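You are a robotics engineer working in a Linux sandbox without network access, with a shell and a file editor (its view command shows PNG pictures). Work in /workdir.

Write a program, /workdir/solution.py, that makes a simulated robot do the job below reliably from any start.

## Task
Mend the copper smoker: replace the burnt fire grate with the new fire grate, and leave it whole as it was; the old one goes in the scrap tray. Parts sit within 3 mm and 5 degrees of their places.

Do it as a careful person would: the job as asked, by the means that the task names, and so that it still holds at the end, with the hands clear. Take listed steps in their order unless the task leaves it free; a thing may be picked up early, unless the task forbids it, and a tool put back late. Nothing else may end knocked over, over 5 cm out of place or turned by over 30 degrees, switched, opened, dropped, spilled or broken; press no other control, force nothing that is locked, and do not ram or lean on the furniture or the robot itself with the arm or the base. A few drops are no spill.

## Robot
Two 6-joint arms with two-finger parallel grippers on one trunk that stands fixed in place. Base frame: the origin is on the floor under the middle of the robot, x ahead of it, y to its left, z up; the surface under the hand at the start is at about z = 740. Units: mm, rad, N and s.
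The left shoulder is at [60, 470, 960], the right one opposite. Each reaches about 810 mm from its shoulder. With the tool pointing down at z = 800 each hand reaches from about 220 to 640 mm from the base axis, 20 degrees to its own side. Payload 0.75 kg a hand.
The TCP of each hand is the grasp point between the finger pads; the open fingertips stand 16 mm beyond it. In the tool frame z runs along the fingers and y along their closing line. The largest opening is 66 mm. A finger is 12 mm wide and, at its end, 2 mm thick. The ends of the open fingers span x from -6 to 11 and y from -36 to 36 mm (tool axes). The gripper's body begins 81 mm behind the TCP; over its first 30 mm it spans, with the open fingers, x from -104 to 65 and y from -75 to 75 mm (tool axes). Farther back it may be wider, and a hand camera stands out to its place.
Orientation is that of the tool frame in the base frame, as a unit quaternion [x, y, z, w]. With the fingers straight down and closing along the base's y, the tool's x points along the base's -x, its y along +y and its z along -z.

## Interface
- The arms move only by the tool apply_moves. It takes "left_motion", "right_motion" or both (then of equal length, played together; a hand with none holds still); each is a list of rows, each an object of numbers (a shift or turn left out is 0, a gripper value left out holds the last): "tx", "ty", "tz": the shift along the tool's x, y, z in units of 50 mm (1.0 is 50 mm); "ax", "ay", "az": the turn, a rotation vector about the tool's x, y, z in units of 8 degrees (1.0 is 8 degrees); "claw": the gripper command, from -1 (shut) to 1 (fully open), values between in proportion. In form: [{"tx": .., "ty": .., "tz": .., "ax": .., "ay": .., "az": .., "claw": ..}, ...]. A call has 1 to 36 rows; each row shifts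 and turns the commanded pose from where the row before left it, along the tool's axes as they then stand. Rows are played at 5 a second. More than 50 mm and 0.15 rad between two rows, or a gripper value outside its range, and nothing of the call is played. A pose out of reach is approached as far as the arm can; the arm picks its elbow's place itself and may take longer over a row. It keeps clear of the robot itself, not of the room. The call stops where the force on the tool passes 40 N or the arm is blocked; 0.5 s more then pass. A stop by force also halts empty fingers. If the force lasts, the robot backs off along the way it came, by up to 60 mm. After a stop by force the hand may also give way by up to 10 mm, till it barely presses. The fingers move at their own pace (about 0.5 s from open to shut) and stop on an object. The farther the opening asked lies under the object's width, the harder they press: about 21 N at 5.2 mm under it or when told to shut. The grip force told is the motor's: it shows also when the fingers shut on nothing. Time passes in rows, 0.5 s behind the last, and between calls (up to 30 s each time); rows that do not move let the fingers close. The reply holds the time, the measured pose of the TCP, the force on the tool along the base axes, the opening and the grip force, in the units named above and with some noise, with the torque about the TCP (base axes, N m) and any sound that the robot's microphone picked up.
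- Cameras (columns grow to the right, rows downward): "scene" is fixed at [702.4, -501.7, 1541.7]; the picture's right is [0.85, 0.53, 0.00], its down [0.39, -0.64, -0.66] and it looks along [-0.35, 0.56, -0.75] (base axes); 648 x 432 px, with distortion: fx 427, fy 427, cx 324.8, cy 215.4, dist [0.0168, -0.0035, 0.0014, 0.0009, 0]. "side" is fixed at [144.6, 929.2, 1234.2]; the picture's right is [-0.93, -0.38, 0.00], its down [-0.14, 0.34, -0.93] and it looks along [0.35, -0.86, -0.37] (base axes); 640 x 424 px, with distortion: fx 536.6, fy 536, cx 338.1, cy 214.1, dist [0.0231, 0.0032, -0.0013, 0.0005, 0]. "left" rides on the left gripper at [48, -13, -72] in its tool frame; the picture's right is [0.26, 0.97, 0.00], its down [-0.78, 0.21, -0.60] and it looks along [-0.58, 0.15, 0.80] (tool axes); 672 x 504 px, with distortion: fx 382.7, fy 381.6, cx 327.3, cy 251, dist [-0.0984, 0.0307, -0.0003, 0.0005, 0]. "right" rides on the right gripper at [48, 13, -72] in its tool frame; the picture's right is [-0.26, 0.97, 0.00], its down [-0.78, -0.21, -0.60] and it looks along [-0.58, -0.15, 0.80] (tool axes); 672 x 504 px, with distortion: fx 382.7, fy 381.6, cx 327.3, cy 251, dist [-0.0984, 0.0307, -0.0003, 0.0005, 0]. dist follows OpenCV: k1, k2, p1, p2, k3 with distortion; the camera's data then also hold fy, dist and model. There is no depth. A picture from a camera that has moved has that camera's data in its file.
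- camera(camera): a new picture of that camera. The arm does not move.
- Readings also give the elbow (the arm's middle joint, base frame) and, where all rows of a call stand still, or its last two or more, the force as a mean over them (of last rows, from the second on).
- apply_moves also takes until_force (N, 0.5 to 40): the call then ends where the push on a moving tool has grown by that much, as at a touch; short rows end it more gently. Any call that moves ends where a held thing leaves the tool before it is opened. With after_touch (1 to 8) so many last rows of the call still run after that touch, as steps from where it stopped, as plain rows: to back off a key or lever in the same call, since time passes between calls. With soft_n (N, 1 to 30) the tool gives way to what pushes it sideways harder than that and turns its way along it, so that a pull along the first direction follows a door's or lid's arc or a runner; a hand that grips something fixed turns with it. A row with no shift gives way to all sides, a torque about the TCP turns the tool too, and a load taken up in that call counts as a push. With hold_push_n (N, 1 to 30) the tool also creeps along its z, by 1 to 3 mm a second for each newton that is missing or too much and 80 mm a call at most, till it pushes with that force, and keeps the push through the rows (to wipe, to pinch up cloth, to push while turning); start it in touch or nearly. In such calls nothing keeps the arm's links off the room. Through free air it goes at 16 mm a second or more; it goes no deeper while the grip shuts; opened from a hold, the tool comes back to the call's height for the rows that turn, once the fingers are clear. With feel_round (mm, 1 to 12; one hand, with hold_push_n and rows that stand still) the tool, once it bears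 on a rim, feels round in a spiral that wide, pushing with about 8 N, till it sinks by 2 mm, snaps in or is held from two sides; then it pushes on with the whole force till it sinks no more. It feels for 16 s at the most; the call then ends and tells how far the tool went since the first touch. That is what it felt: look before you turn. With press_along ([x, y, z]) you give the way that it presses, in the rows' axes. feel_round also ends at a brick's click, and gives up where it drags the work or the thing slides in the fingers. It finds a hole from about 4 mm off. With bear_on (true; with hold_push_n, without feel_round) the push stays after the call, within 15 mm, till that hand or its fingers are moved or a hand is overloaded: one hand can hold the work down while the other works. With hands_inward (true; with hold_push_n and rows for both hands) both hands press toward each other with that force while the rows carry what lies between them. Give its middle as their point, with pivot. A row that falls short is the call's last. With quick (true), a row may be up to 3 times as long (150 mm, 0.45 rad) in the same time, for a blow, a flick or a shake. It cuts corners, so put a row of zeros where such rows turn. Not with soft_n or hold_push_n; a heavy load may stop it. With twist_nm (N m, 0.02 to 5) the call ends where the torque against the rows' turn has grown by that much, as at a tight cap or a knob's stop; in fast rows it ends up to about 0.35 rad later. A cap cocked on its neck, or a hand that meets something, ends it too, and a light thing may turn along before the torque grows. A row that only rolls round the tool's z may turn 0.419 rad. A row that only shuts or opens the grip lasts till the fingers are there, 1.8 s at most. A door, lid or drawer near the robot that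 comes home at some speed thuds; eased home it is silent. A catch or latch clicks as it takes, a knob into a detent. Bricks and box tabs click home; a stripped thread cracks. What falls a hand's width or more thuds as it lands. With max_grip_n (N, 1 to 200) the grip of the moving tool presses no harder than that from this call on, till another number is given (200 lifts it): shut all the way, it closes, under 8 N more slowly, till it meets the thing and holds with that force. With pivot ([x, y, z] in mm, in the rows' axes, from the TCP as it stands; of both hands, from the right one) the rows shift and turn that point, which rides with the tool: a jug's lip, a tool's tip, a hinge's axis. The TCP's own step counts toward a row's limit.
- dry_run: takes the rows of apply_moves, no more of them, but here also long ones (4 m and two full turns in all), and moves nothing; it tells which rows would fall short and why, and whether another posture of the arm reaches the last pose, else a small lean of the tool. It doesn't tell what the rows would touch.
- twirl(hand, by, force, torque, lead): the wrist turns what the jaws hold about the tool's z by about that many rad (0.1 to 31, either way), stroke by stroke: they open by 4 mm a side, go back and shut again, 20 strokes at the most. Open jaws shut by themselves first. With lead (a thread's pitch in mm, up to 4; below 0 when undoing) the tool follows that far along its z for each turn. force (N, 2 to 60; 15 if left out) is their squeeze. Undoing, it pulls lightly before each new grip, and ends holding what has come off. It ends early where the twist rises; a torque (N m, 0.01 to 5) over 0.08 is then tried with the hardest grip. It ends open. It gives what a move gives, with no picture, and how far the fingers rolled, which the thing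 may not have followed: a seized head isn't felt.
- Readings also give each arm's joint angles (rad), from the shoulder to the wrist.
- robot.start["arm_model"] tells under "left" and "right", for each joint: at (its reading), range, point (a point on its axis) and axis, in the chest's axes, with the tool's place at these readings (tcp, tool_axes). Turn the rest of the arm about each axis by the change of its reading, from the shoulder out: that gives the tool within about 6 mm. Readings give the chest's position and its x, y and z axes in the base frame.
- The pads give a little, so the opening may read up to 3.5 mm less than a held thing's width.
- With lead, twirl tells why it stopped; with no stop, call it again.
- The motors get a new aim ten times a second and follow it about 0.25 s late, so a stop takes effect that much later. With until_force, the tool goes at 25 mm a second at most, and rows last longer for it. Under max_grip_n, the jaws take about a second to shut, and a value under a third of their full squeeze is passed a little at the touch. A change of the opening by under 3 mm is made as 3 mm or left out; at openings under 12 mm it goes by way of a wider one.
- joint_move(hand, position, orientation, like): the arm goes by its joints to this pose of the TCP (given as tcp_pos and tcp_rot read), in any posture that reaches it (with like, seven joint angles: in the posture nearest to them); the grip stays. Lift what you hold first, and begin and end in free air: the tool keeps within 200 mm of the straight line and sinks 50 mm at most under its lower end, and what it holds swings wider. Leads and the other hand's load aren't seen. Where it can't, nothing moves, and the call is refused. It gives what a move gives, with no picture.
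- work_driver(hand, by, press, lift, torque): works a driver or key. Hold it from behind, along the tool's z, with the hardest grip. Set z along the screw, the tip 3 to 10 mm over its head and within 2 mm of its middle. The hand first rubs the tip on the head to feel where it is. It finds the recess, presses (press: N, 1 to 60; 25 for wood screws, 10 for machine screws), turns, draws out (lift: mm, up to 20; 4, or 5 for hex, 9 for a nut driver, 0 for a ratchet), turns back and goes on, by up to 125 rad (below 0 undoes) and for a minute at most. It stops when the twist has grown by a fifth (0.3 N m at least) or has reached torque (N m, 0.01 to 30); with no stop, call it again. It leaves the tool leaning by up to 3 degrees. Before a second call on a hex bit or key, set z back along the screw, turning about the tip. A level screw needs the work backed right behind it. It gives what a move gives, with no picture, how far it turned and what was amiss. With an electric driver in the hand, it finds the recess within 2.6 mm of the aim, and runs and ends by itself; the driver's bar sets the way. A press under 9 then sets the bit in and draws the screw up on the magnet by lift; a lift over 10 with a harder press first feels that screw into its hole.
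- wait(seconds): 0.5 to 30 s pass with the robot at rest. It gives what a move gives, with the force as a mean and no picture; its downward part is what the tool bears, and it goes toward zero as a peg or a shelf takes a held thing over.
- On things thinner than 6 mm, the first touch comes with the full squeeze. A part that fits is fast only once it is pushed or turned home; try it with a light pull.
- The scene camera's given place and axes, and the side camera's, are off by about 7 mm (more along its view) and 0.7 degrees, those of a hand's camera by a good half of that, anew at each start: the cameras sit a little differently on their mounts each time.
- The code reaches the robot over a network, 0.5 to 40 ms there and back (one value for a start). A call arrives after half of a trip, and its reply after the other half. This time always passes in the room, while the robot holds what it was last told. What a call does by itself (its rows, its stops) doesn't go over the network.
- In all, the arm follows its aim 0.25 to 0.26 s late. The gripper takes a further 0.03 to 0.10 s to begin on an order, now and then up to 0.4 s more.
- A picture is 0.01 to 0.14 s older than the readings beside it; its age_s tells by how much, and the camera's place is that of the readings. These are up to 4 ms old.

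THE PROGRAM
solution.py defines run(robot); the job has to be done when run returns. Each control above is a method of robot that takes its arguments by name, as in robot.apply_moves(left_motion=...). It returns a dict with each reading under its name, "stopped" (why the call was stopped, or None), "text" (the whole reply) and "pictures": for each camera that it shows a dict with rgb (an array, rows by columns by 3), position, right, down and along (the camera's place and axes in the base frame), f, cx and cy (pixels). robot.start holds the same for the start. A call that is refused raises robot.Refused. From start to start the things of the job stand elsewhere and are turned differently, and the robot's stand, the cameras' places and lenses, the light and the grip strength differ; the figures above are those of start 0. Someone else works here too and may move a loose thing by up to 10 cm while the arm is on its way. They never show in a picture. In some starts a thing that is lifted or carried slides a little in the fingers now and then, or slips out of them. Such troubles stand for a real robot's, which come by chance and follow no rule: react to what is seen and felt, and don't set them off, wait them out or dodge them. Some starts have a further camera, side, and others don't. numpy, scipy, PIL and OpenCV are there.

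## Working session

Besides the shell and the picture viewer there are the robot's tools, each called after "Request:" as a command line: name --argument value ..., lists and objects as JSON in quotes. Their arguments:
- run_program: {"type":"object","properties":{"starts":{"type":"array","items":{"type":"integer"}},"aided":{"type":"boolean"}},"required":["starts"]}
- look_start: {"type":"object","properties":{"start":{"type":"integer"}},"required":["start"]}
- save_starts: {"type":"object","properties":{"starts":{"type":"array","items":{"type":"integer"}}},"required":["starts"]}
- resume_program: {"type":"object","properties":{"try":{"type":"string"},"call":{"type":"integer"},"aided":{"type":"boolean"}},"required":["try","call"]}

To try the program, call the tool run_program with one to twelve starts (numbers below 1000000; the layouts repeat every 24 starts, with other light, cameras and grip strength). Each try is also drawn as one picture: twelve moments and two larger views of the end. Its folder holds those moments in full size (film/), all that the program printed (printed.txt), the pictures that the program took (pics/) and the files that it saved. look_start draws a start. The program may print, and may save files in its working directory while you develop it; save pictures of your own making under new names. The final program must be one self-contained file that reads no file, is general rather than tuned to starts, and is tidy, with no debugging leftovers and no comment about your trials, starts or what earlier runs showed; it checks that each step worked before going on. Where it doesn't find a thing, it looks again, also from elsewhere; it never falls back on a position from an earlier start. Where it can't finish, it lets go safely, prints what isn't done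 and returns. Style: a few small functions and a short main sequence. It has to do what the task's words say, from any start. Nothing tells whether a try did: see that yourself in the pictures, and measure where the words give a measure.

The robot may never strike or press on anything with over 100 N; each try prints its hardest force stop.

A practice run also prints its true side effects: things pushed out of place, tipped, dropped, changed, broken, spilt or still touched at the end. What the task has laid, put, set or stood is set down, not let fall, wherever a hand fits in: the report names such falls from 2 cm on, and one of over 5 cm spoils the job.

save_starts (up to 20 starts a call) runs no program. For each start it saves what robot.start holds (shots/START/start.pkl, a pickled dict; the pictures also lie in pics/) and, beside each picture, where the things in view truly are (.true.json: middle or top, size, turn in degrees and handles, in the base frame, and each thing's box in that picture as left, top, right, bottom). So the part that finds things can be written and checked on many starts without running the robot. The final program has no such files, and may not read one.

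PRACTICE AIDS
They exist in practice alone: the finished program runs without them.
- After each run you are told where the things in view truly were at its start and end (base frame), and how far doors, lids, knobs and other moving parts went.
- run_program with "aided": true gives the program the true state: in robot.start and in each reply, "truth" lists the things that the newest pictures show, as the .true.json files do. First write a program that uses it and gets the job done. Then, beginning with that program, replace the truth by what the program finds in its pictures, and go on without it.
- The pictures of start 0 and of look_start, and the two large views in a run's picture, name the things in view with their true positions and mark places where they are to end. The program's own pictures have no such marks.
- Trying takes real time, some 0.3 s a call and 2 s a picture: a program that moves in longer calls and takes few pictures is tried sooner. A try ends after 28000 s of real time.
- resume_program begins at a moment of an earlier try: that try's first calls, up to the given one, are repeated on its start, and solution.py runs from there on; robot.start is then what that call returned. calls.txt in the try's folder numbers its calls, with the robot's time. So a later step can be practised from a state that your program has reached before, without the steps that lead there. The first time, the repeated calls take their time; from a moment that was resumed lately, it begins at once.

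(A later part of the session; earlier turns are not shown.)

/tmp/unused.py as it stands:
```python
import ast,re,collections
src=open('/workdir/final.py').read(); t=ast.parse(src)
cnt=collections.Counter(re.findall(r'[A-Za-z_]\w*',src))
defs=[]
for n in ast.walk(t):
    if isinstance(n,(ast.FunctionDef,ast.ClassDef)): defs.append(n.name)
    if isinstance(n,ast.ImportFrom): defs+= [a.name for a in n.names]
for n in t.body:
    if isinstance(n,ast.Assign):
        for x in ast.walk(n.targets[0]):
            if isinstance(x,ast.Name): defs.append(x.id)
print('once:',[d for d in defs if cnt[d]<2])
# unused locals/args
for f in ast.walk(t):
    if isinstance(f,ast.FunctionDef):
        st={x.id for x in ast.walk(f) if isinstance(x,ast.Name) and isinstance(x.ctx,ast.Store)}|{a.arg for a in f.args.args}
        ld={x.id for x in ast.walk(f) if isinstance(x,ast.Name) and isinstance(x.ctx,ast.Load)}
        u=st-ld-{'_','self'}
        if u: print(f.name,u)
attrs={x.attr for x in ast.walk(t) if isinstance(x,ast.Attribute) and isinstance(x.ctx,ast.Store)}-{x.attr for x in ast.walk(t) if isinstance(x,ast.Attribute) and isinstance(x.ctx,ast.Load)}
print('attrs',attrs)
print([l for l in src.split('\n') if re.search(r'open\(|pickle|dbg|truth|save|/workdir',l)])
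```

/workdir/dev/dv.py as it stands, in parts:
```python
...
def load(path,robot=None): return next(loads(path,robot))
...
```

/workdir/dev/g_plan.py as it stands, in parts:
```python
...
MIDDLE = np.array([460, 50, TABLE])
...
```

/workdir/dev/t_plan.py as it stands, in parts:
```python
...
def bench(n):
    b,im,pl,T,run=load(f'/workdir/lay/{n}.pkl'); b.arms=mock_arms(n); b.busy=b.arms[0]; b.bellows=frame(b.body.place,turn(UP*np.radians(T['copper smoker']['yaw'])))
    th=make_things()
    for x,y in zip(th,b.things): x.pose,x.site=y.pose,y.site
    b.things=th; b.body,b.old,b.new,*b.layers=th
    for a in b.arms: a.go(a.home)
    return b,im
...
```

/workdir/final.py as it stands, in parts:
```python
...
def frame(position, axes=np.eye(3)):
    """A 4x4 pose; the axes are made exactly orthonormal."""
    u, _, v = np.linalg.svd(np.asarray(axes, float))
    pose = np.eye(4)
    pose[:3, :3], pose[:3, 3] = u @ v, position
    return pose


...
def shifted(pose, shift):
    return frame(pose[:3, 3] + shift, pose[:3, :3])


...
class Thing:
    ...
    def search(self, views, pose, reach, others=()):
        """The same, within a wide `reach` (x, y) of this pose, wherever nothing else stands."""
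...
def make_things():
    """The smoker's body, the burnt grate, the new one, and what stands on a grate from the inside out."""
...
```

```bash
cd /workdir && sed -n 960,1300p final.py
```

```text
Ease = namedtuple("Ease", "lifts smoker_leans leans moves")
EASES = [Ease((HIGH, HIGH), 4, 4, 2), Ease((LOW, HIGH), 4, 14, 2), Ease((LOW, LOW), 4, 14, 3), Ease((LOW, LOW), 8, 14, 3)]


def hand_hull(arm, opening=66):
    """Points on the wrist, the gripper's body, its camera and the roots of its fingers, in the tool's axes."""
    fingers = np.array([(15, 15, -14), (-10, 3, -10), (-18, 5, -34), (25, 45, -52), (-26, 45, -52)]) + [0, opening / 2, 0]
    camera = [54, -13 * arm.sign, -80] + 24 * unit(grid([0, 1], [-1, 0, 1], [0, 1]))
    return np.vstack([HOUSING, camera, fingers, fingers * [1, -1, 1]])


def grasp(arm, grip, lean):
    """A thing's pose in the tool's axes when it is taken with this grip and lean."""
    tool = frame(UP * grip.height, hand_axes(0, lean)) @ frame(-PAD - [0, grip.aside * arm.sign, 0])
    return np.linalg.inv(tool)


def hand_for(hold, place, heading, height=None):
    """The tool's pose that has a thing, held so, upright at this place or at this height over it."""
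    return frame([*place[:2], place[2] if height is None else height], turn(UP * heading)) @ np.linalg.inv(hold)


class Bench:
    """What is known of the table and of what stands on it."""

    def __init__(self, arms, views, landmarks):
        self.arms, self.ear, self.things = arms, arms[0].ear, make_things()
        self.body, self.old, self.new, *self.layers = self.things
        self.bare, (self.tray, red) = bare_table(views), find_tray(pooled([redness(view) for view in views]))
        self.first = [(view.eye, *from_above(view, TABLE + 15)) for view in views]
        top, anywhere = self.layers[-1], frame(MIDDLE)
        self.new.pose, new_share = self.new.search(views[::2], anywhere, (260, 400))
        top.pose, top_share = top.search(views[::2], shifted(anywhere, UP * top.seat), (260, 400))
        for thing in (self.body, self.old, *self.layers):
            thing.pose, thing.site = frame([*top.place[:2], TABLE + thing.seat]), "smoker"
        self.new.site, self.busy, self.misses, self.searches = "table", arms[0], 0, 0
        marks = landmarks[landmarks[:, 2] > TABLE + 15]
        marks = marks[(np.linalg.norm(marks[:, None] - marks, axis=2) < 30).sum(1) > 3]
        self.marks = marks[(level(marks, top.place) > 135) & (level(marks, self.new.place) > 55) & (level(marks, self.tray[:3, 3]) > 125)]
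        self.bellows = find_bellows(views, self.body.place)
        self.complete = min(new_share, top_share, red) > 0.5

    @property
    def aim(self):
        """Where a load is steered: to the smoker's middle, or round about it once the load has sat on an edge."""
        way = AIMS[self.misses % len(AIMS)]
        return self.body.place + turn(UP * way * np.pi / 3) @ [1.6 * bool(way), 0, 0]

    def near(self, thing):
        """The other things that may hide it."""
        return [t for t in self.things if t is not thing and level(t.place, thing.place) < 280]

    def nearest(self, place):
        """The arms, the one nearer to this place first."""
        return sorted(self.arms, key=lambda arm: level(arm.chain.shoulder, place))

    def stack(self):
        loads = [arm.load for arm in self.arms]
        return [t for t in self.things if self.in_smoker(t.place) and t.site not in ("lost", "lying") and t not in loads]

    def ground(self, thing):
        """What the thing is in or over, and the height at which it rests there."""
        if self.in_smoker(thing.place):
            return "smoker", TABLE + (thing.perch or thing.seat)
        return ("tray", TABLE + 4) if self.in_tray(thing.place) else ("table", TABLE)

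    def site_of(self, thing):
        """Says where a thing stands properly: in the smoker, in the tray or on the table; else it is askew."""
        site, floor = self.ground(thing)
        if site == "smoker" and thing is self.layers[-1]:
            return site if self.ear.latched else "askew"
        play = 2 + 0.2 * max(thing.tries, 1) if thing in self.layers else 4
        centred = site != "smoker" or level(thing.place, self.body.place) < play and not thing.perch
        return site if centred and abs(thing.place[2] - floor) < 5.5 and thing.pose[2, 2] > np.cos(0.06) else "askew"

    def next_step(self):
        """The thing to be moved next and its target; None when the job is done."""
        for thing in self.things:
            if thing.site == "lying":
                return thing, "upright"
        wanted = [self.new, *self.layers] if self.old.site == "tray" else []
        good = list(takewhile(lambda thing: thing.site == "smoker", wanted))
        if wanted and good == wanted:
            return None
        due = wanted[len(good)] if wanted else self.old
        wrong = [thing for thing in self.stack()[1:] if thing not in good]
        if wrong and wrong != [due]:
            return wrong[-1], "table"
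        return due, "smoker" if wanted else "tray"

    def posts(self, but=None):
        """All obstacles as upright cylinders (x, y, radius, top), except a carried thing."""
        shift = self.body.place - self.bellows[:3, 3]
        posts = [(*p[:2], 23 + min(0.7 * np.linalg.norm(shift), 50), p[2]) for p in carry(self.bellows, BELLOWS) + shift]
        posts += [(*p[:2], 17, p[2]) for p in carry(self.tray, TRAY_RIM)]
        for thing in self.things:
            if thing is not but:
                slack = 0 if thing.pose[2, 2] > 0.99 else thing.radius
                posts += [(*p[:2], r, p[2] + slack) for r, p in zip(thing.outline[:, 0], carry(thing.pose, thing.outline[:, 1:] * UP))]
        return np.vstack([posts, np.c_[self.marks[:, :2], np.full(len(self.marks), 12), self.marks[:, 2] + 15]])

    def in_smoker(self, place):
        return level(place, self.body.place) < 30

    def in_tray(self, place):
        return (np.abs(carry(np.linalg.inv(self.tray), place)[:2]) < [75, 45]).all()

    def heading(self, arm, thing, place, hold, lift=LOW):
        """A heading with which the arm can grip the thing at this place and lift its foot that high; None if there is none.

        On the smoker, the top is held along the bellows if it can be, so that a pull does not tip the smoker."""
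        posts = self.posts(thing)
        posts = posts[level(posts, place) > 30]
        lift = thing.gates[0] + MARGIN if self.in_smoker(place) else lift
        turns = list(TURNS if arm.load else TURNS[:7])
        if thing is self.layers[-1] and self.in_smoker(place):
            turns.insert(0, (heading_of(self.bellows) - arm.bearing(place)) % np.pi - np.pi / 2)
        for heading in arm.bearing(place) + np.array(turns):
            pose = hand_for(hold, place, heading)
            hull = carry(pose, hand_hull(arm))
            if min(clearance(arm, hull, posts), hull[:, 2].min() - TABLE) > 10 and all(
                    arm.reaches(shifted(pose, UP * up)) for up in (-10, TABLE + lift - place[2])):
                return heading
        return None

    def lean(self, arm, thing, places, ease):
        """The least lean that serves the arm where it takes the thing and where it puts it; None if there is none."""
        for lean in LEANS[:ease.smoker_leans if any(map(self.in_smoker, places)) else ease.leans]:
            if all(self.heading(arm, thing, place, grasp(arm, thing.grip, lean), lift) is not None for place, lift in zip(places, ease.lifts)):
                return lean
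        return None

    def spots(self, thing, arms):
        """Bare places where the thing can stand, the handiest for these arms first."""
        cells, posts = CELLS[::4, ::4].reshape(-1, 2), self.posts(thing)
        room = np.minimum(self.bare[::4, ::4].ravel(), (level(cells[:, None], posts) - posts[:, 2]).min(1)) - thing.radius
        elbow_room = np.minimum(room, level(cells, self.body.place) - 105 - thing.radius)
        away = np.array([level(cells, arm.chain.shoulder) for arm in arms])
        cost = 0.3 * level(cells, thing.place) + 1.6 * np.maximum(away, 440).max(0) - np.interp(elbow_room, [-50, 55, 110], [0, 315, 400])
        fit = (room > 15) & (away.min(0) > 250) & (away.max(0) < 720)
        return peaks(np.insert(cells[fit], 2, TABLE, axis=1), -cost[fit], 20, 40)

    def goals(self, thing, target):
        if target == "smoker":
            return [self.body.place + UP * thing.seat]
        return [carry(self.tray, [along, 0, 0]) for along in (0, -25, 25)] if target == "tray" else []

    def first_move(self, thing, source, goals, ease, moves):
        """The arm, lean and place for the first of so many moves to a goal, or to any spot if there is no goal; else None."""
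        for arm in [arm for arm in self.nearest(source) if self.lean(arm, thing, [source], ease) is not None]:
            if moves == 1:
                places = goals or self.spots(thing, [arm])
            elif moves == 2:
                places = self.spots(thing, [arm, self.nearest(goals[0])[0]])
            else:
                places = self.spots(thing, [arm])[:3]
            for place in places:
                lean = self.lean(arm, thing, [source, place], ease)
                if lean is not None and (moves == 1 or self.first_move(thing, place, goals, ease, moves - 1)):
                    return arm, lean, place
        return None

    def plan(self, thing, target):
        """Which arm carries the thing next, with what lean, and where to: the target, or a spot on the way."""
        goals = self.goals(thing, target)
        for ease in EASES:
            if goals and all(self.lean(arm, thing, [goal], ease) is None for arm, goal in product(self.arms, goals)):
                continue
            for moves in range(ease.moves if goals else 1):
                move = self.first_move(thing, thing.place, goals, ease, moves + 1)
                if move:
                    return move
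        raise Impasse(f"no arm can carry the {thing.name} to the {target}")


def pinches(bench, arm, thing, pose, grip):
    """Ways to take a thing that lies so, each as its merit, the hand's pose and the hold, without regard to reach."""
    hull, tips = hand_hull(arm, grip.opening), grid([-1, 9], np.array([-0.5, 0.5]) * (grip.opening + 5), [16])
    posts, downward = bench.posts(thing), np.arctan2(-pose[2, 1], -pose[2, 0])
    tilt = np.degrees(np.arccos((pose @ frame(0, turn(UP * downward)) @ grip.axes)[2, 2]))
    for way, slant, spin in product((-1, 1), range(0, 65, 8), range(-36, 37, 9)):
        if grip.aside and tilt - slant > 50:
            continue
        spun, about = (frame(0, turn(UP * angle)) for angle in (downward + np.radians(spin), np.radians(90 - 90 * way)))
        hand = pose @ spun @ grip.axes @ about @ np.linalg.inv(grasp(arm, grip, way * np.radians(tilt - slant)))
        shallow = max(TABLE + 1.5 - carry(hand, tips)[:, 2].min(), 0) / -hand[2, 2]
        hand = shifted(hand, -hand[:3, 2] * shallow)
        body, whole = (np.vstack([carry(hand, points - UP * back) for back in (0, HOVER / 2, HOVER)]) for points in (hull, np.vstack([hull, tips])))
        room = min(clearance(arm, whole, posts), body[:, 2].min() - TABLE, thing.distance(carry(np.linalg.inv(pose), body)).min() + 2)
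        stands = grip is not thing.grip or carry(np.linalg.inv(pose) @ hand, hull)[:, 2].min() > 12
        if room > 2 and shallow < 5.5 and stands:
            yield 3 * min(room, 12) - abs(slant - 32) / 2 - abs(spin) / 2 - 2 * shallow + 5 * way, hand, np.linalg.inv(hand) @ pose @ spun @ about


def can_lift(arm, hand):
    """Whether the arm can come down to this pose along the fingers, and go up from it."""
    back = -HOVER * hand[:3, 2]
    return all(arm.reaches(shifted(hand, shift)) for shift in (0, back, back + UP * STAND_OFF, UP * STAND_OFF))


def raisings(bench, thing, pose, grip):
    """Each arm, hand's pose and hold with which a thing that lies so can be lifted, the best first."""
    ways = [(merit, arm, hand, hold) for arm in bench.arms if level(arm.chain.shoulder, pose[:3, 3]) < 850
            for merit, hand, hold in pinches(bench, arm, thing, pose, grip)]
    return (way[1:] for way in sorted(ways, key=lambda way: -way[0]) if can_lift(*way[1:3]))


def turning(bench, thing):
    """How to lift a lying thing by a tail, and the hand's pose that then lays it down with its head easy to get at."""
    ways = ((tail, *way) for tail in thing.tails for way in islice(raisings(bench, thing, thing.pose, tail), 0, 30, 10))
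    for tail, arm, hand, hold in ways:
        for place, angle in product(bench.spots(thing, [arm])[:8], TURNS):
            laid = frame(place * [1, 1, 0], turn(UP * angle)) @ shifted(hand, -thing.middle * [1, 1, 0])
            room = clearance(arm, carry(laid, np.vstack([hand_hull(arm), carry(hold, thing.hull)])), bench.posts(thing))
            if room > MARGIN and can_lift(arm, laid) and any(raisings(bench, thing, laid @ hold, thing.grip)):
                return (tail, arm, hand, hold), laid
    raise Impasse(f"no hand can get at the fallen {thing.name}")


def clearance(arm, points, posts):
    """How far these points keep from the posts and from the robot's own stand."""
    stand = (points - arm.chain.shoulder - STAND)[:, ::2].max(1)
    return min(np.maximum(level(points[:, None], posts) - posts[:, 2], points[:, 2:] - posts[:, 3]).min(), stand.min())


def room_at(bench, arm, poses):
    """The least clearance of the hand and its load at these poses."""
    ends = carry(arm.hold, arm.load.hull) if arm.load else grid([4], [-36, -12, 12, 36], [16])
    points, posts = np.vstack([hand_hull(arm), ends]), bench.posts(arm.load)
    return min(min(clearance(arm, p, posts), p[:, 2].min() - TABLE) for p in (carry(pose, points) for pose in poses))


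def room_for(bench, arm, a, b=None):
    """The same at one pose, or on the straight line to another."""
    return room_at(bench, arm, [a] if b is None else [between(a, b, s) for s in np.linspace(0, 1, int(np.linalg.norm(gap(a, b)[:3]) / 15) + 3)])


def drawn_in(arm, pose):
    """The pose, drawn toward the shoulder as far as is needed to reach it."""
    inward = unit((arm.chain.shoulder - pose[:3, 3]) * [1, 1, 0])
    return next((p for p in (shifted(pose, inward * d) for d in (*range(0, 300, 15), -30, -60)) if arm.reaches(p)), None)


def freed(bench, arm, pose):
    """The nearest pose, higher or closer, that is in reach and clear of everything."""
    for up in range(0, 300, 15):
        near = drawn_in(arm, shifted(pose, UP * up))
        if near is not None and room_for(bench, arm, near) > MARGIN:
            return near
    raise Trouble(f"the {arm.side} hand has no room near {pose[:3, 3].round()}")


def direct_ways(bench, arm, goal, first, last):
    """Poses that lead straight to the goal, or up, over and down to it, the lowest way first."""
    start = arm.pose
    if level(start[:3, 3], goal[:3, 3]) < 130 and room_for(bench, arm, start, goal) > max(min(first, last), 3):
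        yield [goal]
    for height in np.arange(max(start[2, 3], goal[2, 3]), 1160, 15):
        up, over = (drawn_in(arm, shifted(pose, UP * (height - pose[2, 3]))) for pose in (start, goal))
        if up is not None and over is not None and all(room_for(bench, arm, a, b) > need for a, b, need in
                                                       ((up, over, MARGIN), (start, up, first), (over, goal, last))):
            yield [up, over, goal]


def detour(bench, arm, goal, need):
    """Joint angles along some free way to the goal, found by growing random ways from both ends; None if there is none."""
    def sweep(a, b):
        return [a + (b - a) * share for share in eased(np.abs(b - a)[:3].sum() / 0.04, np.abs(b - a).sum() / 0.1)]

    def free(a, b):
        return room_at(bench, arm, [arm.build.tool(q) for q in sweep(a, b)]) > need

    def shortest(stops):
        last = next(k for k in range(len(stops) - 1, 0, -1) if k == 1 or free(stops[0], stops[k]))
        return sweep(stops[0], stops[last]) + (shortest(stops[last:]) if stops[last + 1:] else [])

    if not arm.reaches(goal):
        return None
    trees, random = [[[arm.q]], [[arm.posture(goal)]]], np.random.default_rng(0)
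    for count in range(600):
        stray = random.normal([0, 0, 0.7, 0, 0, 0], [1, 1, 1, 0.001, 0.001, 0.002]) * (20 + count % 5 * 25)
        pose = nudged(between(arm.pose, goal, np.clip(random.uniform(-0.3, 1.3), 0, 1)), stray)
        via = arm.posture(pose)
        if via is not None and pose[0, 3] > 240 and room_for(bench, arm, pose) > MARGIN:
            ways = [min(tree, key=lambda way: np.abs(way[-1] - via).sum()) + [via] for tree in trees]
            joined = [free(*way[-2:]) for way in ways]
            if all(joined):
                return shortest(ways[0] + ways[1][-2::-1])
            for tree, way in compress(zip(trees, ways), joined):
                tree.append(way)
    return None


def travel(bench, arm, goal, step=25, **options):
    """Goes to the goal by a way that keeps clear of everything."""
    first, last = (min(MARGIN, room_for(bench, arm, pose) - 1) for pose in (arm.pose, goal))
    lines = (arm.line(poses, step) for poses in direct_ways(bench, arm, goal, first, last))
    path = next(filter(None, lines), None)
    if path is None and first < 3:
        arm.go(freed(bench, arm, arm.pose), step=7)
        first = MARGIN
    path = path or detour(bench, arm, goal, max(min(first, last, 10) - 1, 1))
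    if path is None:
        raise Trouble(f"the {arm.side} arm has no way to {goal[:3, 3].round()}")
    arm.follow(path, **options)


# ---------------------------------------------------------------- finding things again

VIEWPOINTS = [(20, 0, 75), (120, 0, 150), (60, 90, 130), (60, -90, 130)]
CLOSE_BY = [(380, 63, 1060, 27, -20, 0), (440, 66, 1045, 30, -14, 8), (400, 55, 1050, 50, -16, -8), (300, 55, 1080, 32, -20, 0)]
SIDE_VIEWS = [(20, -115), (60, 120), (100, 105), (-30, -110), (100, -80)]


def resting(bench, thing):
    """Its pose if it stands upright on what is under it."""
    return frame([*thing.place[:2], bench.ground(thing)[1]])


def recognise(bench, thing, view, reach=0):
    """Updates where the thing stands, along with what it stands in. Says whether the picture shows it."""
    stack = bench.stack() if thing in bench.stack() else [thing]
    lead = thing if thing in bench.layers or thing.perch else stack[0]
    pose, share = lead.search_near([view], resting(bench, lead), 6, bench.near(lead))
    if share < SURE + 0.1 and reach:
        far = lead.search([view], resting(bench, lead), (reach, reach), bench.near(lead))
        pose, share = far if far[1] > max(share + 0.05, CERTAIN) else (pose, share)
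    if share < SURE:
        return False
    shift = (pose[:3, 3] - lead.place) * [1, 1, 0]
    for part in stack:
        part.pose = pose if part is lead else shifted(part.pose, shift * (np.linalg.norm(shift) > 2.5))
    for part in [t for t in stack if t in (bench.body, thing) and t is not lead]:
        pose, share = part.search_near([view], resting(bench, part), 4, bench.near(part))
        if share > FAINT:
            part.pose = pose
        elif part is thing:
            return False
    return True
```

```bash
cd /workdir && sed -n 1300,1760p final.py
```

```text
def rest(bench, arm):
    if level(arm.pose[:3, 3], arm.home[:3, 3]) > 20:
        travel(bench, arm, arm.home)


def call_on(bench, arm):
    """Takes the other arm out of this one's way."""
    for other in bench.arms:
        if other is not arm:
            rest(bench, other)
    bench.busy = arm


def viewpoint(arm, point, back, aside, up):
    heading = arm.bearing(point)
    return frame(point + turn(UP * heading) @ [-back, aside, up], hand_axes(heading))


def check_tray(bench, arm, view):
    """Says whether the tray is where it was. In doubt it looks from farther off, and follows the tray if that has been moved."""
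    votes = [redness(view, bench.old)]
    if tray_share(votes[0], bench.tray) > 0.5 * tray_share(np.abs(votes[0]), bench.tray) + 0.01:
        return True
    for offset in VIEWPOINTS[1:]:
        travel(bench, arm, freed(bench, arm, viewpoint(arm, bench.tray[:3, 3] + UP * 140, *offset)), rest=2)
        votes.append(redness(arm.look(), bench.old))
    tray, share = find_tray(pooled(votes))
    if share < max(tray_share(pooled(votes), bench.tray) + 0.1, 0.3):
        return True
    bench.tray = tray
    return False


def locate(bench, arm, thing):
    """Looks at the thing with the empty hand, from further places if need be, till it is seen where it was expected."""
    offsets = list(VIEWPOINTS)
    for count in range(7):
        expected, head = thing.place, resting(bench, thing)[:3, 3] + UP * thing.height
        travel(bench, arm, freed(bench, arm, viewpoint(arm, head, *offsets[0])), claw=1, rest=2)
        view = arm.look()
        if not recognise(bench, thing, view, 200 if count else 120):
            offsets.append(offsets.pop(0))
        elif level(thing.place, expected) < 20:
            if bench.ground(thing)[0] == "tray":
                check_tray(bench, arm, view)
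            thing.site = bench.site_of(thing)
            return
    thing.site = "lost"
    raise Trouble(f"the {thing.name} is not where it was")


def suspects(bench, views, last, others):
    """Places on the table near the last one, or near a change that the other things do not account for."""
    changed = (changes(bench.first, views) >= 0) & (np.abs(CELLS - MIDDLE[:2]) < [270, 680]).all(-1)
    for other in others:
        changed &= level(CELLS, other.place) > other.radius + 22
    away = cv2.distanceTransform(1 - cv2.erode(np.uint8(changed), np.ones((4, 4))), cv2.DIST_L2, 5) * CELL
    return CELLS[::2, ::2][np.minimum(away, level(CELLS, last) - 40)[::2, ::2] < 56]


def hunt(bench, thing, views):
    """Finds a thing that has gone astray: in or on the smoker, standing on the table, or fallen over."""
    last, others = np.r_[thing.place[:2], TABLE], [t for t in bench.things if t is not thing and t.site != "lost"]
    thing.pose, thing.perch = bench.body.pose, 0
    close = showing(views, thing.place + UP * 130)[:14]
    seated, *perched = (thing.search(close, shifted(thing.pose, UP * height), (20, 20), others) for height in (thing.seat, *thing.gates))
    finds = [(seated[0], seated[1] + 0.1), *perched]
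    thing.pose = frame(0)
    for place, reach in ((last, (200, 200)), (MIDDLE, (280, 680))):
        if best(finds)[1] < CERTAIN:
            finds.append(thing.search(views, frame(place), reach, others))
    if best(finds)[1] < CERTAIN and thing.tilts:
        finds.append(thing.search_fallen(views, suspects(bench, views, last, others), others))
    pose, share = best(finds)
    thing.pose = pose if share > SURE else frame(last)
    if share <= SURE:
        raise Impasse(f"the {thing.name} is nowhere to be seen")
    if pose[2, 2] > 0.5:
        thing.site, thing.perch = None, (pose[2, 3] - TABLE) * (pose[2, 3] > TABLE + thing.seat + 6)
    else:
        thing.site = "tray" if thing is bench.old and bench.in_tray(thing.middle) else "lying"
        if thing.tube:
            thing.pose = min(pose, pose @ upended(thing.height), key=lambda either: level(either[:3, 3], last))


def take_stock(bench):
    """Looks over the whole table again and finds whatever is not where it was."""
    views, rise = [], RISES[bench.searches % len(RISES)]
    bench.searches += 1
    for arm in bench.arms:
        call_on(bench, arm)
        rest(bench, arm)
        for place in SURVEY + CLOSE_BY:
            arm.go(shifted(arm.around(*place), UP * rise), step=30, claw=1, rest=2)
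            views.append(arm.look())
    bench.bellows, bench.bare = find_bellows(views, bench.body.place), np.maximum(bench.bare, bare_table(views))
    for thing in bench.things:
        if thing.site in ("table", "lying", "askew") and thing.fit(views, thing.pose, [3, 3, 3, 0.01, 0.01], bench.near(thing))[1] < SURE:
            thing.site = "lost"
    for thing in bench.things:
        if thing.site == "lost":
            hunt(bench, thing, views)


def check_hold(bench, arm):
    """Sees how the load lies in the fingers now. Returns the picture."""
    view, thing = arm.look(), arm.load
    pose, share = thing.search_in_hand(view, view.tool @ arm.hold, bench.near(thing))
    if share > LIKELY:
        arm.hold = np.linalg.inv(view.tool) @ pose
        thing.pose = arm.pose @ arm.hold
    return view


def sight(bench, arm, view, pose):
    """How many points of the smoker's rim the loaded hand would see from this pose."""
    view, load, body = copy(view), copy(arm.load), bench.body
    view.pose, load.pose = pose @ arm.build.mount(), pose @ arm.hold
    points = body.edges(body.pose, view.eye, [load if t is arm.load else t for t in bench.near(body)])[0]
    return sample(view.free, view.pixels(carry(body.pose, points))).sum() if len(points) else 0


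def look_past_load(bench, arm, view, heading, slack):
    """Finds the smoker with the loaded hand, from where the load hides least of it.

    Such a slanted view is less exact than one from above, so a shift under `slack` is not believed."""
    known = bench.body.pose
    above = hand_for(arm.hold, bench.body.place, heading, TABLE + arm.load.gates[0] + MARGIN + 5)
    poses = [freed(bench, arm, shifted(above, turn(UP * heading) @ [-back, aside * arm.sign, 0])) for back, aside in SIDE_VIEWS]
    for pose in sorted(poses, key=lambda pose: -sight(bench, arm, view, pose))[:4]:
        travel(bench, arm, pose, step=18, rest=2)
        if recognise(bench, bench.body, check_hold(bench, arm), 120):
            if level(bench.body.place, known[:3, 3]) < slack:
                bench.body.pose = known
            return
    raise Trouble("the smoker is not to be seen")


# ---------------------------------------------------------------- taking and putting

PLUCKS = (9, 10, 12, 12, 15, 20, 30, 30, 45)


def heading_for(bench, arm, thing, place, hold, lift=LOW):
    heading = bench.heading(arm, thing, place, hold, lift)
    if heading is None:
        raise Trouble(f"the {arm.side} hand cannot hold the {thing.name} at {place.round()}")
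    return heading


def draw_out(bench, arm, start):
    """Goes straight up from this pose till the fingers and their load are clear."""
    up = HOVER
    if arm.load:
        foot = (start @ arm.hold)[:3, 3]
        up = TABLE - foot[2] + (arm.load.gates[0] + MARGIN if level(foot, bench.body.place) < 60 else LOW)
    while up > 0 and arm.line([shifted(start, UP * up)], 25) is None:
        up -= 3
    for height, step in ((min(up, 16), 3), (up, 7)):
        if start[2, 3] + height > arm.pose[2, 3] + 6:
            arm.go(shifted(start, UP * height), step=step, free=False)


def lift_top(bench, arm, start):
    """Plucks the top off its catch, gently at first, since the smoker is light, and lifts it clear.

    The catch takes again if the top lingers on its seat, so every try ends pulling."""
    for up in PLUCKS[1:]:
        if bench.ear.latched:
            down = np.append(np.arange(arm.pose[2, 3] - start[2, 3], 3, -4)[1:], [3, 3])
            aims = [arm.strain(shifted(start, UP * height), -0.1) for height in down]
            arm.play([*aims, arm.strain(shifted(start, UP * up), 1)], quick=True)
    if not bench.ear.latched:
        draw_out(bench, arm, start)
    if bench.ear.latched:
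        raise Impasse("the funnel top does not come off")


def close_on(arm, thing, grip, *way, pluck=False):
    """Goes through these poses with open fingers and grips the thing; with `pluck` it pulls at once."""
    arm.grip(grip.opening)
    arm.go(*way, step=6)
    arm.settle(way[-1], PAD)
    arm.hold, thing.site = np.linalg.inv(arm.pose) @ thing.pose, None
    arm.grip(0, [arm.strain(shifted(way[-1], UP * PLUCKS[0]), 1)] if pluck else [], max_grip_n=grip.squeeze)
    if abs(arm.width - grip.width) > grip.leeway or arm.width < 0.3 * grip.width:
        raise Trouble(f"the fingers missed the {thing.name}")
    arm.load, arm.pinch, thing.perch = thing, grip, 0


def take(bench, arm, thing, lean):
    """Grips the thing and lifts it clear. Returns the picture of it in the hand."""
    planned, hold = thing.place, grasp(arm, thing.grip, lean)
    locate(bench, arm, thing)
    if level(thing.place, planned) > 20:
        raise Trouble(f"the {thing.name} has been moved")
    heading = heading_for(bench, arm, thing, thing.place, hold)
    travel(bench, arm, shifted(hand_for(hold, thing.place, heading), UP * HOVER), step=15, rest=2)
    if not recognise(bench, thing, arm.look()):
        raise Trouble(f"the {thing.name} is no longer under the hand")
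    pose = hand_for(hold, thing.place, heading)
    thing.pose = thing.pose @ frame(0, turn(UP * heading))
    if thing is bench.layers[-1] and bench.in_smoker(thing.place):
        close_on(arm, thing, thing.grip, shifted(pose, UP * 20), pose, pluck=True)
        lift_top(bench, arm, pose)
    else:
        close_on(arm, thing, thing.grip, shifted(pose, UP * 20), pose)
        draw_out(bench, arm, arm.pose)
    return check_hold(bench, arm)


def lower(arm, place, heading, height, slack=4, free=False):
    """Lets the load down to this height; a long way begins with a short trial. Says whether it sank freely."""
    now = arm.load.place[2]
    for stop, step in [(now - 10, 2.5), (height, 7)] if now - height > 25 else [(height, 2.5)]:
        arm.go(hand_for(arm.hold, place, heading, stop), step=step, free=free)
        if arm.load.place[2] > stop + slack:
            return False
    return True


def press_home(arm, place, heading):
    """Pushes the load straight down, harder and harder, till it snaps in. Says whether it did."""
    for force in np.arange(1, 24, 1.5):
        if arm.ear.latched or arm.force[2] > 32:
            break
        arm.play([arm.strain(hand_for(arm.hold, place, heading, arm.load.place[2]), -force)], rest=2)
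    return arm.ear.latched


def let_go(arm, away=UP):
    arm.load = None
    arm.go(arm.pose, free=False)
    arm.grip(arm.pinch.opening)
    arm.go(shifted(arm.pose, away * HOVER), step=7, free=False)


def leave(bench, arm):
    """Lets the load straight down onto what is under it."""
    lower(arm, arm.load.place.copy(), heading_of(arm.load.pose), bench.ground(arm.load)[1])
    let_go(arm)


def set_down(bench, arm, place):
    thing = arm.load
    heading = heading_for(bench, arm, thing, place, arm.hold)
    above = hand_for(arm.hold, place, heading, place[2] + LOW)
    travel(bench, arm, above, step=18, rest=2)
    if bench.ground(thing)[0] == "tray":
        if not check_tray(bench, arm, arm.look()):
            raise Trouble("the tray has been moved")
        travel(bench, arm, above, step=18, rest=2)
    for _ in range(3):
        check_hold(bench, arm)
        if lower(arm, place, heading, place[2] + 8, free=True) and lower(arm, place, heading, place[2], 8):
            return let_go(arm)
        arm.go(shifted(arm.pose, UP * 12), step=4, free=False)
    raise Trouble(f"the {thing.name} does not come down")


def park(bench, arm):
    """Sets the load down on the handiest spot that the hand can reach with it."""
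    for place in bench.spots(arm.load, [arm]):
        if bench.heading(arm, arm.load, place, arm.hold) is not None:
            return set_down(bench, arm, place)
    raise Impasse(f"there is no place for the {arm.load.name}")


def lift_fallen(bench, thing, grip, arm, hand, hold):
    """Comes down to a lying thing, looking at it on the way, grips it and lifts it."""
    call_on(bench, arm)
    arm.grip(grip.opening)
    thing.pose, seen = hand @ hold, False
    for move, up in ((partial(travel, bench, arm), STAND_OFF), (arm.go, 0)):
        move(shifted(thing.pose @ np.linalg.inv(hold) @ frame(-UP * HOVER), UP * up), step=12, rest=2)
        view = arm.look()
        pose, share = thing.search_lying([view], thing.pose, bench.near(thing))
        if share > LIKELY:
            thing.pose, seen = pose, True
    if not seen:
        thing.site = "lost"
        raise Trouble(f"the {thing.name} no longer lies under the hand")
    close_on(arm, thing, grip, thing.pose @ np.linalg.inv(hold))
    arm.go(shifted(arm.pose, UP * LOW), step=6, free=False)


def stand_up(bench, thing):
    """Stands a fallen thing on the table again. If its head is out of reach, it is only laid another way round."""
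    way = next(raisings(bench, thing, thing.pose, thing.grip), None)
    if way:
        lift_fallen(bench, thing, thing.grip, *way)
        park(bench, bench.busy)
        locate(bench, bench.busy, thing)
    else:
        (tail, arm, *way), laid = turning(bench, thing)
        lift_fallen(bench, thing, tail, arm, *way)
        travel(bench, arm, shifted(laid, UP * LOW), step=15)
        arm.go(shifted(laid, UP * 10), shifted(laid, UP * 2), step=4, free=False)
        thing.site = "lying"
        let_go(arm, -laid[:3, 2])
        arm.go(shifted(arm.pose, UP * STAND_OFF))


def line_up(bench, arm, heading, height):
    """Centres the load over the smoker at this height, by a picture that shows both."""
    if arm.load.place[2] < height - 2:
        arm.go(shifted(arm.pose, UP * (height + 2 - arm.load.place[2])), step=3, free=False)
    recognise(bench, bench.body, check_hold(bench, arm) if height > TABLE + min(arm.load.gates) else arm.look())
    above = hand_for(arm.hold, bench.aim, heading, height - 2)
    arm.go(above, step=2, free=False)
    arm.settle(above, arm.hold[:3, 3])


def sink(bench, arm, heading, above, below, aside):
    """Lowers the load from one height to the other, again and again till it ends centred. Says whether it got down."""
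    for count in range(5):
        line_up(bench, arm, heading, above)
        if not lower(arm, bench.aim, heading, below, 3.2):
            bench.misses += 1
        elif count >= 2 or level(arm.load.place, bench.aim) < aside:
            return True
    return False


def thread(bench, arm, heading):
    """Lowers the load into the smoker, aimed anew above each narrow place. Says whether it went home."""
    thing = arm.load
    stages = [(gate + 7, gate - 5, 2.5) for gate in TABLE + np.array(thing.gates)]
    if thing is not bench.layers[-1]:
        stages.append((TABLE + thing.seat + 7, TABLE + thing.seat + 1, 1.3))
    for above, below, aside in stages:
        if not (lower(arm, bench.aim, heading, min(above, arm.load.place[2]), free=True) and sink(bench, arm, heading, above, below, aside)):
            return False
    return thing is not bench.layers[-1] or press_home(arm, bench.aim, heading)


def check_grip(arm):
    if carry(np.linalg.inv(arm.hold), PAD)[2] > arm.pinch.height + 9.5:
        raise Trouble(f"the {arm.load.name} has slid too far in the fingers")


def insert(bench, arm, view):
    thing, body, bench.misses = arm.load, bench.body, 0
    for slack in (3, 0, 0, 0):
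        check_grip(arm)
        heading = heading_for(bench, arm, thing, body.place + UP * thing.seat, arm.hold)
        look_past_load(bench, arm, view, heading, slack)
        check_grip(arm)
        travel(bench, arm, hand_for(arm.hold, body.place, heading, TABLE + thing.gates[0] + MARGIN), step=12, rest=2)
        view = check_hold(bench, arm)
        if thread(bench, arm, heading):
            let_go(arm)
            thing.tries += 1
            return
        draw_out(bench, arm, arm.pose)
    raise Trouble(f"the {thing.name} does not go in")


def carry_on(bench, thing, target):
    """Carries the thing to its target, or to a spot on the way there, and checks how it stands."""
    arm, lean, place = bench.plan(thing, target)
    call_on(bench, arm)
    if bench.in_smoker(place) and bench.stack() == [bench.body]:
        locate(bench, arm, bench.body)
    view = take(bench, arm, thing, lean)
    if bench.in_smoker(place):
        insert(bench, arm, view)
    else:
        set_down(bench, arm, place)
    locate(bench, arm, thing)


def recover(bench, stuck):
    """After a mishap: frees the hand, sets down what it holds and finds what has gone astray."""
    arm = bench.busy
    if arm.load is bench.layers[-1] and bench.ear.latched:
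        leave(bench, arm)
    if not arm.load:
        arm.grip(min(arm.width + 12, 66))
    if arm.load or room_for(bench, arm, arm.pose) < 5:
        draw_out(bench, arm, arm.pose)
    arm.anchor()
    if arm.load:
        check_hold(bench, arm)
        park(bench, arm)
    for thing in bench.things:
        if thing.site is None:
            thing.site = "lost" if thing.place[2] > TABLE + thing.gates[0] - 20 else None
            thing.pose = resting(bench, thing)
    if stuck or any(thing.site == "lost" for thing in bench.things):
        take_stock(bench)
    for thing in bench.things:
        if thing.site is None:
            arm = bench.busy if level(bench.busy.chain.shoulder, thing.place) < 680 else bench.nearest(thing.place)[0]
            call_on(bench, arm)
            locate(bench, arm, thing)


def mend(bench):
    """Does step after step till the smoker is whole again or too much has gone wrong."""
    patience, mishap, mishaps = 100, None, Counter()
    while patience > 0:
        try:
            if mishap:
                recover(bench, isinstance(mishap, Impasse) or mishaps[str(mishap)] % 3 == 0)
            mishap, step = None, bench.next_step()
            if step is None:
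                return
            stand_up(bench, step[0]) if step[1] == "upright" else carry_on(bench, *step)
        except (Trouble, bench.busy.robot.Refused) as trouble:
            print(f"Mishap: {trouble}")
            mishap = trouble
            mishaps[str(mishap)] += 1
        patience -= 20 if isinstance(mishap, Impasse) else 3 if mishap else 1


# ---------------------------------------------------------------- the job

def look_over(robot):
    """Surveys the table, from other heights too if need be. Returns the bench, or None if something is missing."""
    ear = Ear()
    arms = [Arm(robot, side, ear) for side in ("left", "right")]
    for rise in RISES:
        try:
            bench = Bench(arms, *survey(arms, rise))
            if bench.complete:
                return bench
        except (Trouble, robot.Refused, ValueError, IndexError) as trouble:
            print(f"Mishap in the survey: {trouble}")
            for arm in arms:
                arm.anchor()
    return None


def clear_hands(bench):
    """Sets down what a hand still holds and takes both hands out of the way."""
    for arm in bench.arms * 2:
        try:
            if arm.load:
                leave(bench, arm)
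            rest(bench, arm)
        except (Trouble, arm.robot.Refused) as trouble:
            print(f"Mishap: {trouble}")


def report(bench):
    places = [(bench.old, "tray")] + [(thing, "smoker") for thing in (bench.new, *bench.layers)]
    undone = [f"the {thing.name} is not in place in the {site}" for thing, site in places if thing.site != site]
    print("Not done: " + "; ".join(undone) + "." if undone else "Done: the smoker is whole, with its new grate, and the burnt one is in the tray.")


def run(robot):
    bench = look_over(robot)
    if bench is None:
        print("Not done: the smoker, the new grate and the scrap tray were not all found; nothing was moved.")
        return
    mend(bench)
    clear_hands(bench)
    report(bench)
```

```bash
cd /workdir && sleep 200; cut -c1-170 /tmp/p1.txt /tmp/p2.txt; python3 /tmp/unused.py
```

```text
Traceback (most recent call last):
  File "/workdir/dev/t_plan.py", line 47, in <module>
    ok,out=play(b,im); cv2.putText(im,str(n),(90,60),0,.8,(0,255,255),2)
           ~~~~^^^^^^
  File "/workdir/dev/t_plan.py", line 33, in play
    if th is b.layers[-1]: b.ear.latched=b.in_smoker(goal)
                           ^^^^^
AttributeError: 'Bench' object has no attribute 'ear'. Did you mean: 'near'?
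Traceback (most recent call last):
  File "/workdir/dev/t_plan.py", line 47, in <module>
    ok,out=play(b,im); cv2.putText(im,str(n),(90,60),0,.8,(0,255,255),2)
           ~~~~^^^^^^
  File "/workdir/dev/t_plan.py", line 33, in play
    if th is b.layers[-1]: b.ear.latched=b.in_smoker(goal)
                           ^^^^^
AttributeError: 'Bench' object has no attribute 'ear'. Did you mean: 'near'?
once: []
attrs set()
[]
```

```bash
cd /workdir && sed -i 's/b.busy=b.arms\[0\]; b.bellows/b.busy=b.arms[0]; b.ear=b.arms[0].ear; b.ear.latched=True; b.misses=b.searches=0; b.bellows/' dev/t_plan.py && cat dev/mock.py && (./py dev/t_plan.py m1 0 1 2 3 4 5 6 7 8 9 10 11 > /tmp/p1.txt 2>&1 &) ; cd /workdir; ./py dev/t_plan.py m2 12 13 14 15 16 17 18 19 20 21 22 23 > /tmp/p2.txt 2>&1; sleep 20; cut -c1-190 /tmp/p1.txt /tmp/p2.txt
```

```text
"""kinematic stand-in for the robot (no pictures)"""
import pickle
from d_arm import *
class Mock:
    class Refused(Exception): pass
    def __init__(s,n):
        s.start=pickle.load(open(f'/workdir/shots/{n}/start.pkl','rb')); s.r={k:v for k,v in s.start.items()}; s.r['stopped']=None; s.arms={}; s.n=0
def mock_arms(n):
    m=Mock(n)
    def play(self,aims,claw=None,rest=1,**k):
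        self.aim=aims[-1]; self.q=self.aim-self.friction.state[:,0]; self.path=getattr(self,'path',[])+list(aims); return True
    Arm.play=play; Arm.anchor=lambda s:setattr(s,'aim',s.q); Friction.learn=lambda *a:None
    ear=Ear(); arms=Arm(m,'left',ear),Arm(m,'right',ear)
    for a in arms: a.friction.state*=0
    return arms
0 True fun:l0^202 spa:l0^184 fue:l0^174 lin:l0^174 bur:l6^150 bur:r0^64 new:l42^165 new:l0^150 lin:l0^174 fue:l0^174 spa:l0^184 fun:l0^187  4.8
1 True fun:l0^202 spa:l0^184 fue:l0^174 lin:l0^174 bur:l0^165 bur:r0^64 new:l0^150 lin:l0^174 fue:l0^159 spa:l0^184 fun:l0^202  2.8
2 True fun:l0^202 spa:l0^184 fue:l0^174 lin:l0^174 bur:l0^150 bur:r0^64 new:l18^150 lin:l0^159 fue:l0^159 spa:l0^184 fun:l0^187  2.3
3 True fun:l0^202 spa:l0^184 fue:l0^174 lin:l0^174 bur:l0^150 bur:r0^154 new:r0^45 new:l0^150 lin:l0^174 fue:l0^174 spa:l0^184 fun:l0^187  4.6
4 True fun:l0^202 spa:l0^184 fue:l0^174 lin:l0^174 bur:l0^150 bur:r0^64 new:r18^45 new:l18^150 lin:l0^159 fue:l0^159 spa:l0^184 fun:l0^202  4.4
5 True fun:l0^202 spa:l0^184 fue:l0^174 lin:l0^174 bur:l6^150 bur:r0^64 new:l0^150 lin:l0^159 fue:l0^159 spa:l0^184 fun:l0^202  3.0
6 True fun:l0^202 spa:l0^184 fue:l0^174 lin:l0^174 bur:l0^150 bur:r0^64 new:r12^45 new:l0^150 lin:l0^174 fue:l0^174 spa:l0^184 fun:l0^187  4.5
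7 True fun:l0^202 spa:l0^184 fue:l0^174 lin:l0^174 bur:l6^150 bur:r12^64 new:r24^45 new:l12^150 lin:l0^174 fue:l0^174 spa:l0^184 fun:l0^187  6.0
8 True fun:l0^202 spa:l0^184 fue:l0^174 lin:l0^174 bur:l12^150 bur:r0^169 new:r0^45 new:l18^150 lin:l0^174 fue:l0^174 spa:l0^184 fun:l0^202  5.2
9 True fun:l6^202 spa:l0^184 fue:l0^174 lin:l0^174 bur:l0^150 bur:r0^154 new:r0^45 new:l0^150 lin:l0^174 fue:l0^174 spa:l0^184 fun:l6^202  5.0
10 True fun:l12^202 spa:l6^184 fue:l12^174 lin:l6^174 bur:l18^150 bur:r18^64 new:l12^150 lin:l6^159 fue:l12^159 spa:l6^184 fun:l12^187  5.9
11 True fun:l0^202 spa:l0^184 fue:l0^174 lin:l0^174 bur:l0^150 bur:r0^64 new:r12^45 new:l0^150 lin:l0^174 fue:l0^174 spa:l0^184 fun:l0^202  4.4
12 True fun:l0^202 spa:l0^184 fue:l0^174 lin:l0^174 bur:l18^150 bur:r6^64 new:l42^75 new:l0^150 lin:l0^174 fue:l0^174 spa:l0^184 fun:l0^202  5.3
13 True fun:l0^202 spa:l0^184 fue:l0^174 lin:l0^174 bur:l0^150 bur:r0^64 new:l12^150 lin:l0^174 fue:l0^159 spa:l0^184 fun:l0^202  4.9
14 True fun:l0^202 spa:l0^184 fue:l0^174 lin:l0^174 bur:l0^150 bur:r0^169 new:r0^45 new:l0^150 lin:l0^174 fue:l0^159 spa:l0^184 fun:l0^202  4.7
15 True fun:l6^202 spa:l0^184 fue:l0^174 lin:l0^174 bur:l0^150 bur:r0^64 new:r12^45 new:l0^150 lin:l0^174 fue:l0^174 spa:l0^184 fun:l6^187  5.8
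16 True fun:l0^202 spa:l0^184 fue:l0^174 lin:l0^174 bur:l12^150 bur:r0^64 new:r24^45 new:l18^150 lin:l0^159 fue:l0^159 spa:l0^184 fun:l0^187  4.2
17 True fun:l0^202 spa:l0^184 fue:l0^174 lin:l0^174 bur:l18^150 bur:r12^64 new:l0^150 lin:l0^174 fue:l0^174 spa:l0^184 fun:l0^202  3.0
18 True fun:l0^202 spa:l0^184 fue:l0^174 lin:l0^174 bur:l18^150 new:l36^151 new:l0^150 lin:l0^159 fue:l0^174 spa:l0^184 fun:l0^187  4.6
19 True fun:l0^202 spa:l0^184 fue:l0^174 lin:l0^174 bur:l0^150 bur:r0^64 new:l12^150 lin:l0^174 fue:l0^174 spa:l0^184 fun:l0^187  5.4
20 True fun:l0^202 spa:l0^184 fue:l0^174 lin:l0^174 bur:l0^150 bur:r0^64 new:r36^150 new:l0^150 lin:l0^174 fue:l0^174 spa:l0^184 fun:l0^202  5.3
21 True fun:l0^202 spa:l0^184 fue:l0^174 lin:l0^174 bur:l0^150 bur:r6^64 new:l18^150 lin:l0^174 fue:l0^174 spa:l0^184 fun:l0^187  3.8
22 True fun:l0^202 spa:l0^184 fue:l0^174 lin:l0^174 bur:l0^150 bur:r0^64 new:r30^150 new:l0^150 lin:l0^174 fue:l0^174 spa:l0^184 fun:l0^187  7.6
23 True fun:l6^202 spa:l0^184 fue:l0^174 lin:l0^174 bur:l0^150 bur:r0^64 new:r0^45 new:l0^150 lin:l0^174 fue:l0^174 spa:l0^184 fun:l6^202  5.1
```

```bash
cd /workdir; ls runs/*/survey*.pkl | wc -l; ls runs/07[56]*/ | head -30; cat dev/xl.py; cat dev/sol_run.py; cat solution.py
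```

```text
89
runs/075_start91/:
FITS.pkl
LOG.pkl
calls.txt
ck120.pkl
ck141.pkl
ck162.pkl
ck186.pkl
ck193.pkl
ck199.pkl
ck236.pkl
ck273.pkl
ck303.pkl
ck331.pkl
ck52.pkl
ck76.pkl
ck97.pkl
film
film.png
log.txt
pics
printed.txt
solution.py
survey2.pkl

runs/075_start92/:
FITS.pkl
LOG.pkl
calls.txt
ck120.pkl
"""experiments with lying parts"""
from i_main import *
from dv import *
def upgrade(b,survey=None):
    if survey: b.first=[(v.eye,*from_above(v,TABLE+15)) for v in load(f'/workdir/runs/{survey}/survey2.pkl')[0]]
    if np.ndim(b.bellows)==0: b.bellows=frame(b.body.place,turn(UP*b.bellows))
    th=make_things()
    for x,y in zip(th,b.things): x.pose,x.site,x.tries=y.pose,y.site,y.tries
    b.things=th; b.body,b.old,b.new,*b.layers=th
    if not hasattr(b,'ear'):
        b.ear=Ear(); b.ear.latched=b.latched
        for a in b.arms: a.ear=b.ear
    b.misses=getattr(b,'misses',0); b.searches=getattr(b,'searches',0)
    return b
def go_on(robot,path,first=True,steps=None,survey=None):
    import traceback,h_job
    robot,(b,_)=resume(robot,path); upgrade(b,survey)
    for a in b.arms: a.robot=robot; a.note(robot.start)
    try:
        if first:
            for t in b.things:
                if t.site is None: t.site='lost'
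            recover(b,False)
        if steps:
            for _ in range(steps):
                step=b.next_step(); dv.step(b); stand_up(b,step[0]) if step[1]=='upright' else carry_on(b,*step)
        else: mend(b); clear_hands(b); report(b)
    except Exception: print(traceback.format_exc()[-700:])
def scan(b):
    V=[]
    for arm,other in (b.arms,b.arms[::-1]):
        rest(b,other); rest(b,arm)
        for place in SURVEY:
            arm.go(arm.around(*place),step=30,rest=2); V.append(arm.look())
    rest(b,arm)
    return V
def topple(b,thing,place,yaw,arm):
    for a in b.arms:
        if a is not arm: rest(b,a)
    b.busy=arm; place=np.r_[place,TABLE]
    take(b,arm,thing,b.lean(arm,thing,[thing.place,place],EASES[1]))
    d=np.array([np.cos(yaw),np.sin(yaw),0]); edge=place+d*thing.radius+UP*3
    for ang in (1.0,0.9,0.8):
      for h in arm.bearing(place)+np.radians([0,30,-30,60,-60,90,-90,130,-130]):
        p=hand_for(arm.hold,place,h,TABLE+3)
        arc=[frame(edge,turn(np.cross(UP,d)*a))@frame(-edge)@p for a in np.linspace(0,ang,5)]
        if all(arm.reaches(x) for x in arc) and carry(arc[-1],hand_hull(arm))[:,2].min()>TABLE+10: break
      else: continue
      break
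    else: print('no way'); return set_down(b,arm,place)
    travel(b,arm,shifted(p,UP*45),step=18); arm.go(p,step=8); arm.go(*arc[1:],step=12); print('hold before',arm.width)
    arm.load=None; arm.grip(66 if not thing.grip.aside else 40)
    arm.go(shifted(arm.pose,-arm.pose[:3,2]*35),shifted(arm.pose,-arm.pose[:3,2]*35+UP*90),step=15,free=False); arm.anchor()
    thing.site='lost'; thing.pose=frame(place+d*100)
    rest(b,arm)
import sys; sys.path.insert(0,'/workdir/dev')
import i_main, d_arm
from dv import *
import traceback
def run(robot):
    robot=Proxy(robot); survey=i_main.survey
    def logged(*a):
        r=survey(*a); dump((*r,robot.truth),'survey2.pkl'); return r
    i_main.survey=logged
    try: i_main.run(robot)
    except Exception: print(traceback.format_exc()[-500:])
    dump(d_arm.LOG,'LOG.pkl')
import sys; sys.path.insert(0,'/workdir/dev')
from xl import *
def run(robot): go_on(robot,'/workdir/runs/076_start101/ck188.pkl',first=False)
```

```bash
cd /workdir && cat > /tmp/b1.py <<'E'
import sys,glob,time
from i_main import *
from dv import *
import g_plan
class A: ear=None
fs=sorted(glob.glob('/workdir/runs/07[56]_*/survey2.pkl'))+sorted(glob.glob('/workdir/runs/062_*/survey2.pkl'))
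for f in fs[int(sys.argv[1])::2]:
    V,L,T=load(f); t=time.time()
    th=make_things(); new,top=th[2],th[-1]
    a=new.search(V[::2],frame(MIDDLE),(260,400)); b=top.search(V[::2],shifted(frame(MIDDLE),UP*top.seat),(260,400))
    print(f.split('/')[-2],a[0][:3,3].round(),round(a[1],2),b[0][:3,3].round(),round(b[1],2),round(time.time()-t),flush=True)
E
(./py /tmp/b1.py 0 > /tmp/b1_0.txt 2>&1 &); ./py /tmp/b1.py 1 > /tmp/b1_1.txt 2>&1; sleep 10; cat /tmp/b1_0.txt /tmp/b1_1.txt
```

```text
075_start91 [364.   0. 740.] 0.6 [339. 126. 849.] 0.58 17
075_start93 [481.  65. 740.] 0.75 [419. 220. 848.] 0.64 18
075_start95 [ 439. -155.  740.] 0.72 [396.  54. 848.] 0.66 16
075_start97 [363.  80. 740.] 0.76 [438. 293. 848.] 0.62 17
076_start100 [430.  -3. 740.] 0.68 [379. 157. 848.] 0.62 17
076_start102 [ 489. -110.  740.] 0.75 [373. 152. 848.] 0.68 16
076_start104 [ 388. -119.  740.] 0.74 [356. 105. 848.] 0.71 17
076_start117 [481.  64. 740.] 0.71 [419. 220. 848.] 0.61 17
062_start67 [364.  -1. 740.] 0.61 [339. 125. 848.] 0.63 16
062_start69 [481.  64. 740.] 0.72 [419. 220. 848.] 0.64 16
062_start71 [ 439. -156.  740.] 0.73 [395.  53. 848.] 0.66 16
062_start73 [364.  80. 740.] 0.75 [439. 294. 849.] 0.64 17
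075_start92 [612. -36. 738.] 0.67 [416. 100. 847.] 0.65 17
075_start94 [558.  -8. 740.] 0.71 [308. 155. 848.] 0.67 17
075_start96 [639.  40. 740.] 0.7 [414. 140. 849.] 0.67 16
075_start98 [582. 213. 740.] 0.69 [336. 148. 848.] 0.58 17
076_start101 [499. 190. 740.] 0.69 [320. 144. 848.] 0.71 16
076_start103 [581. -95. 740.] 0.65 [438. 216. 848.] 0.61 16
076_start105 [ 421. -105.  740.] 0.75 [449. 105. 849.] 0.67 16
076_start99 [391. -60. 740.] 0.75 [374. 130. 848.] 0.65 16
062_start68 [612. -37. 739.] 0.67 [416.  99. 847.] 0.62 16
062_start70 [557.  -8. 740.] 0.69 [307. 155. 848.] 0.69 15
062_start72 [638.  39. 740.] 0.64 [413. 140. 849.] 0.61 15
062_start74 [582. 212. 740.] 0.73 [337. 147. 848.] 0.57 15
```

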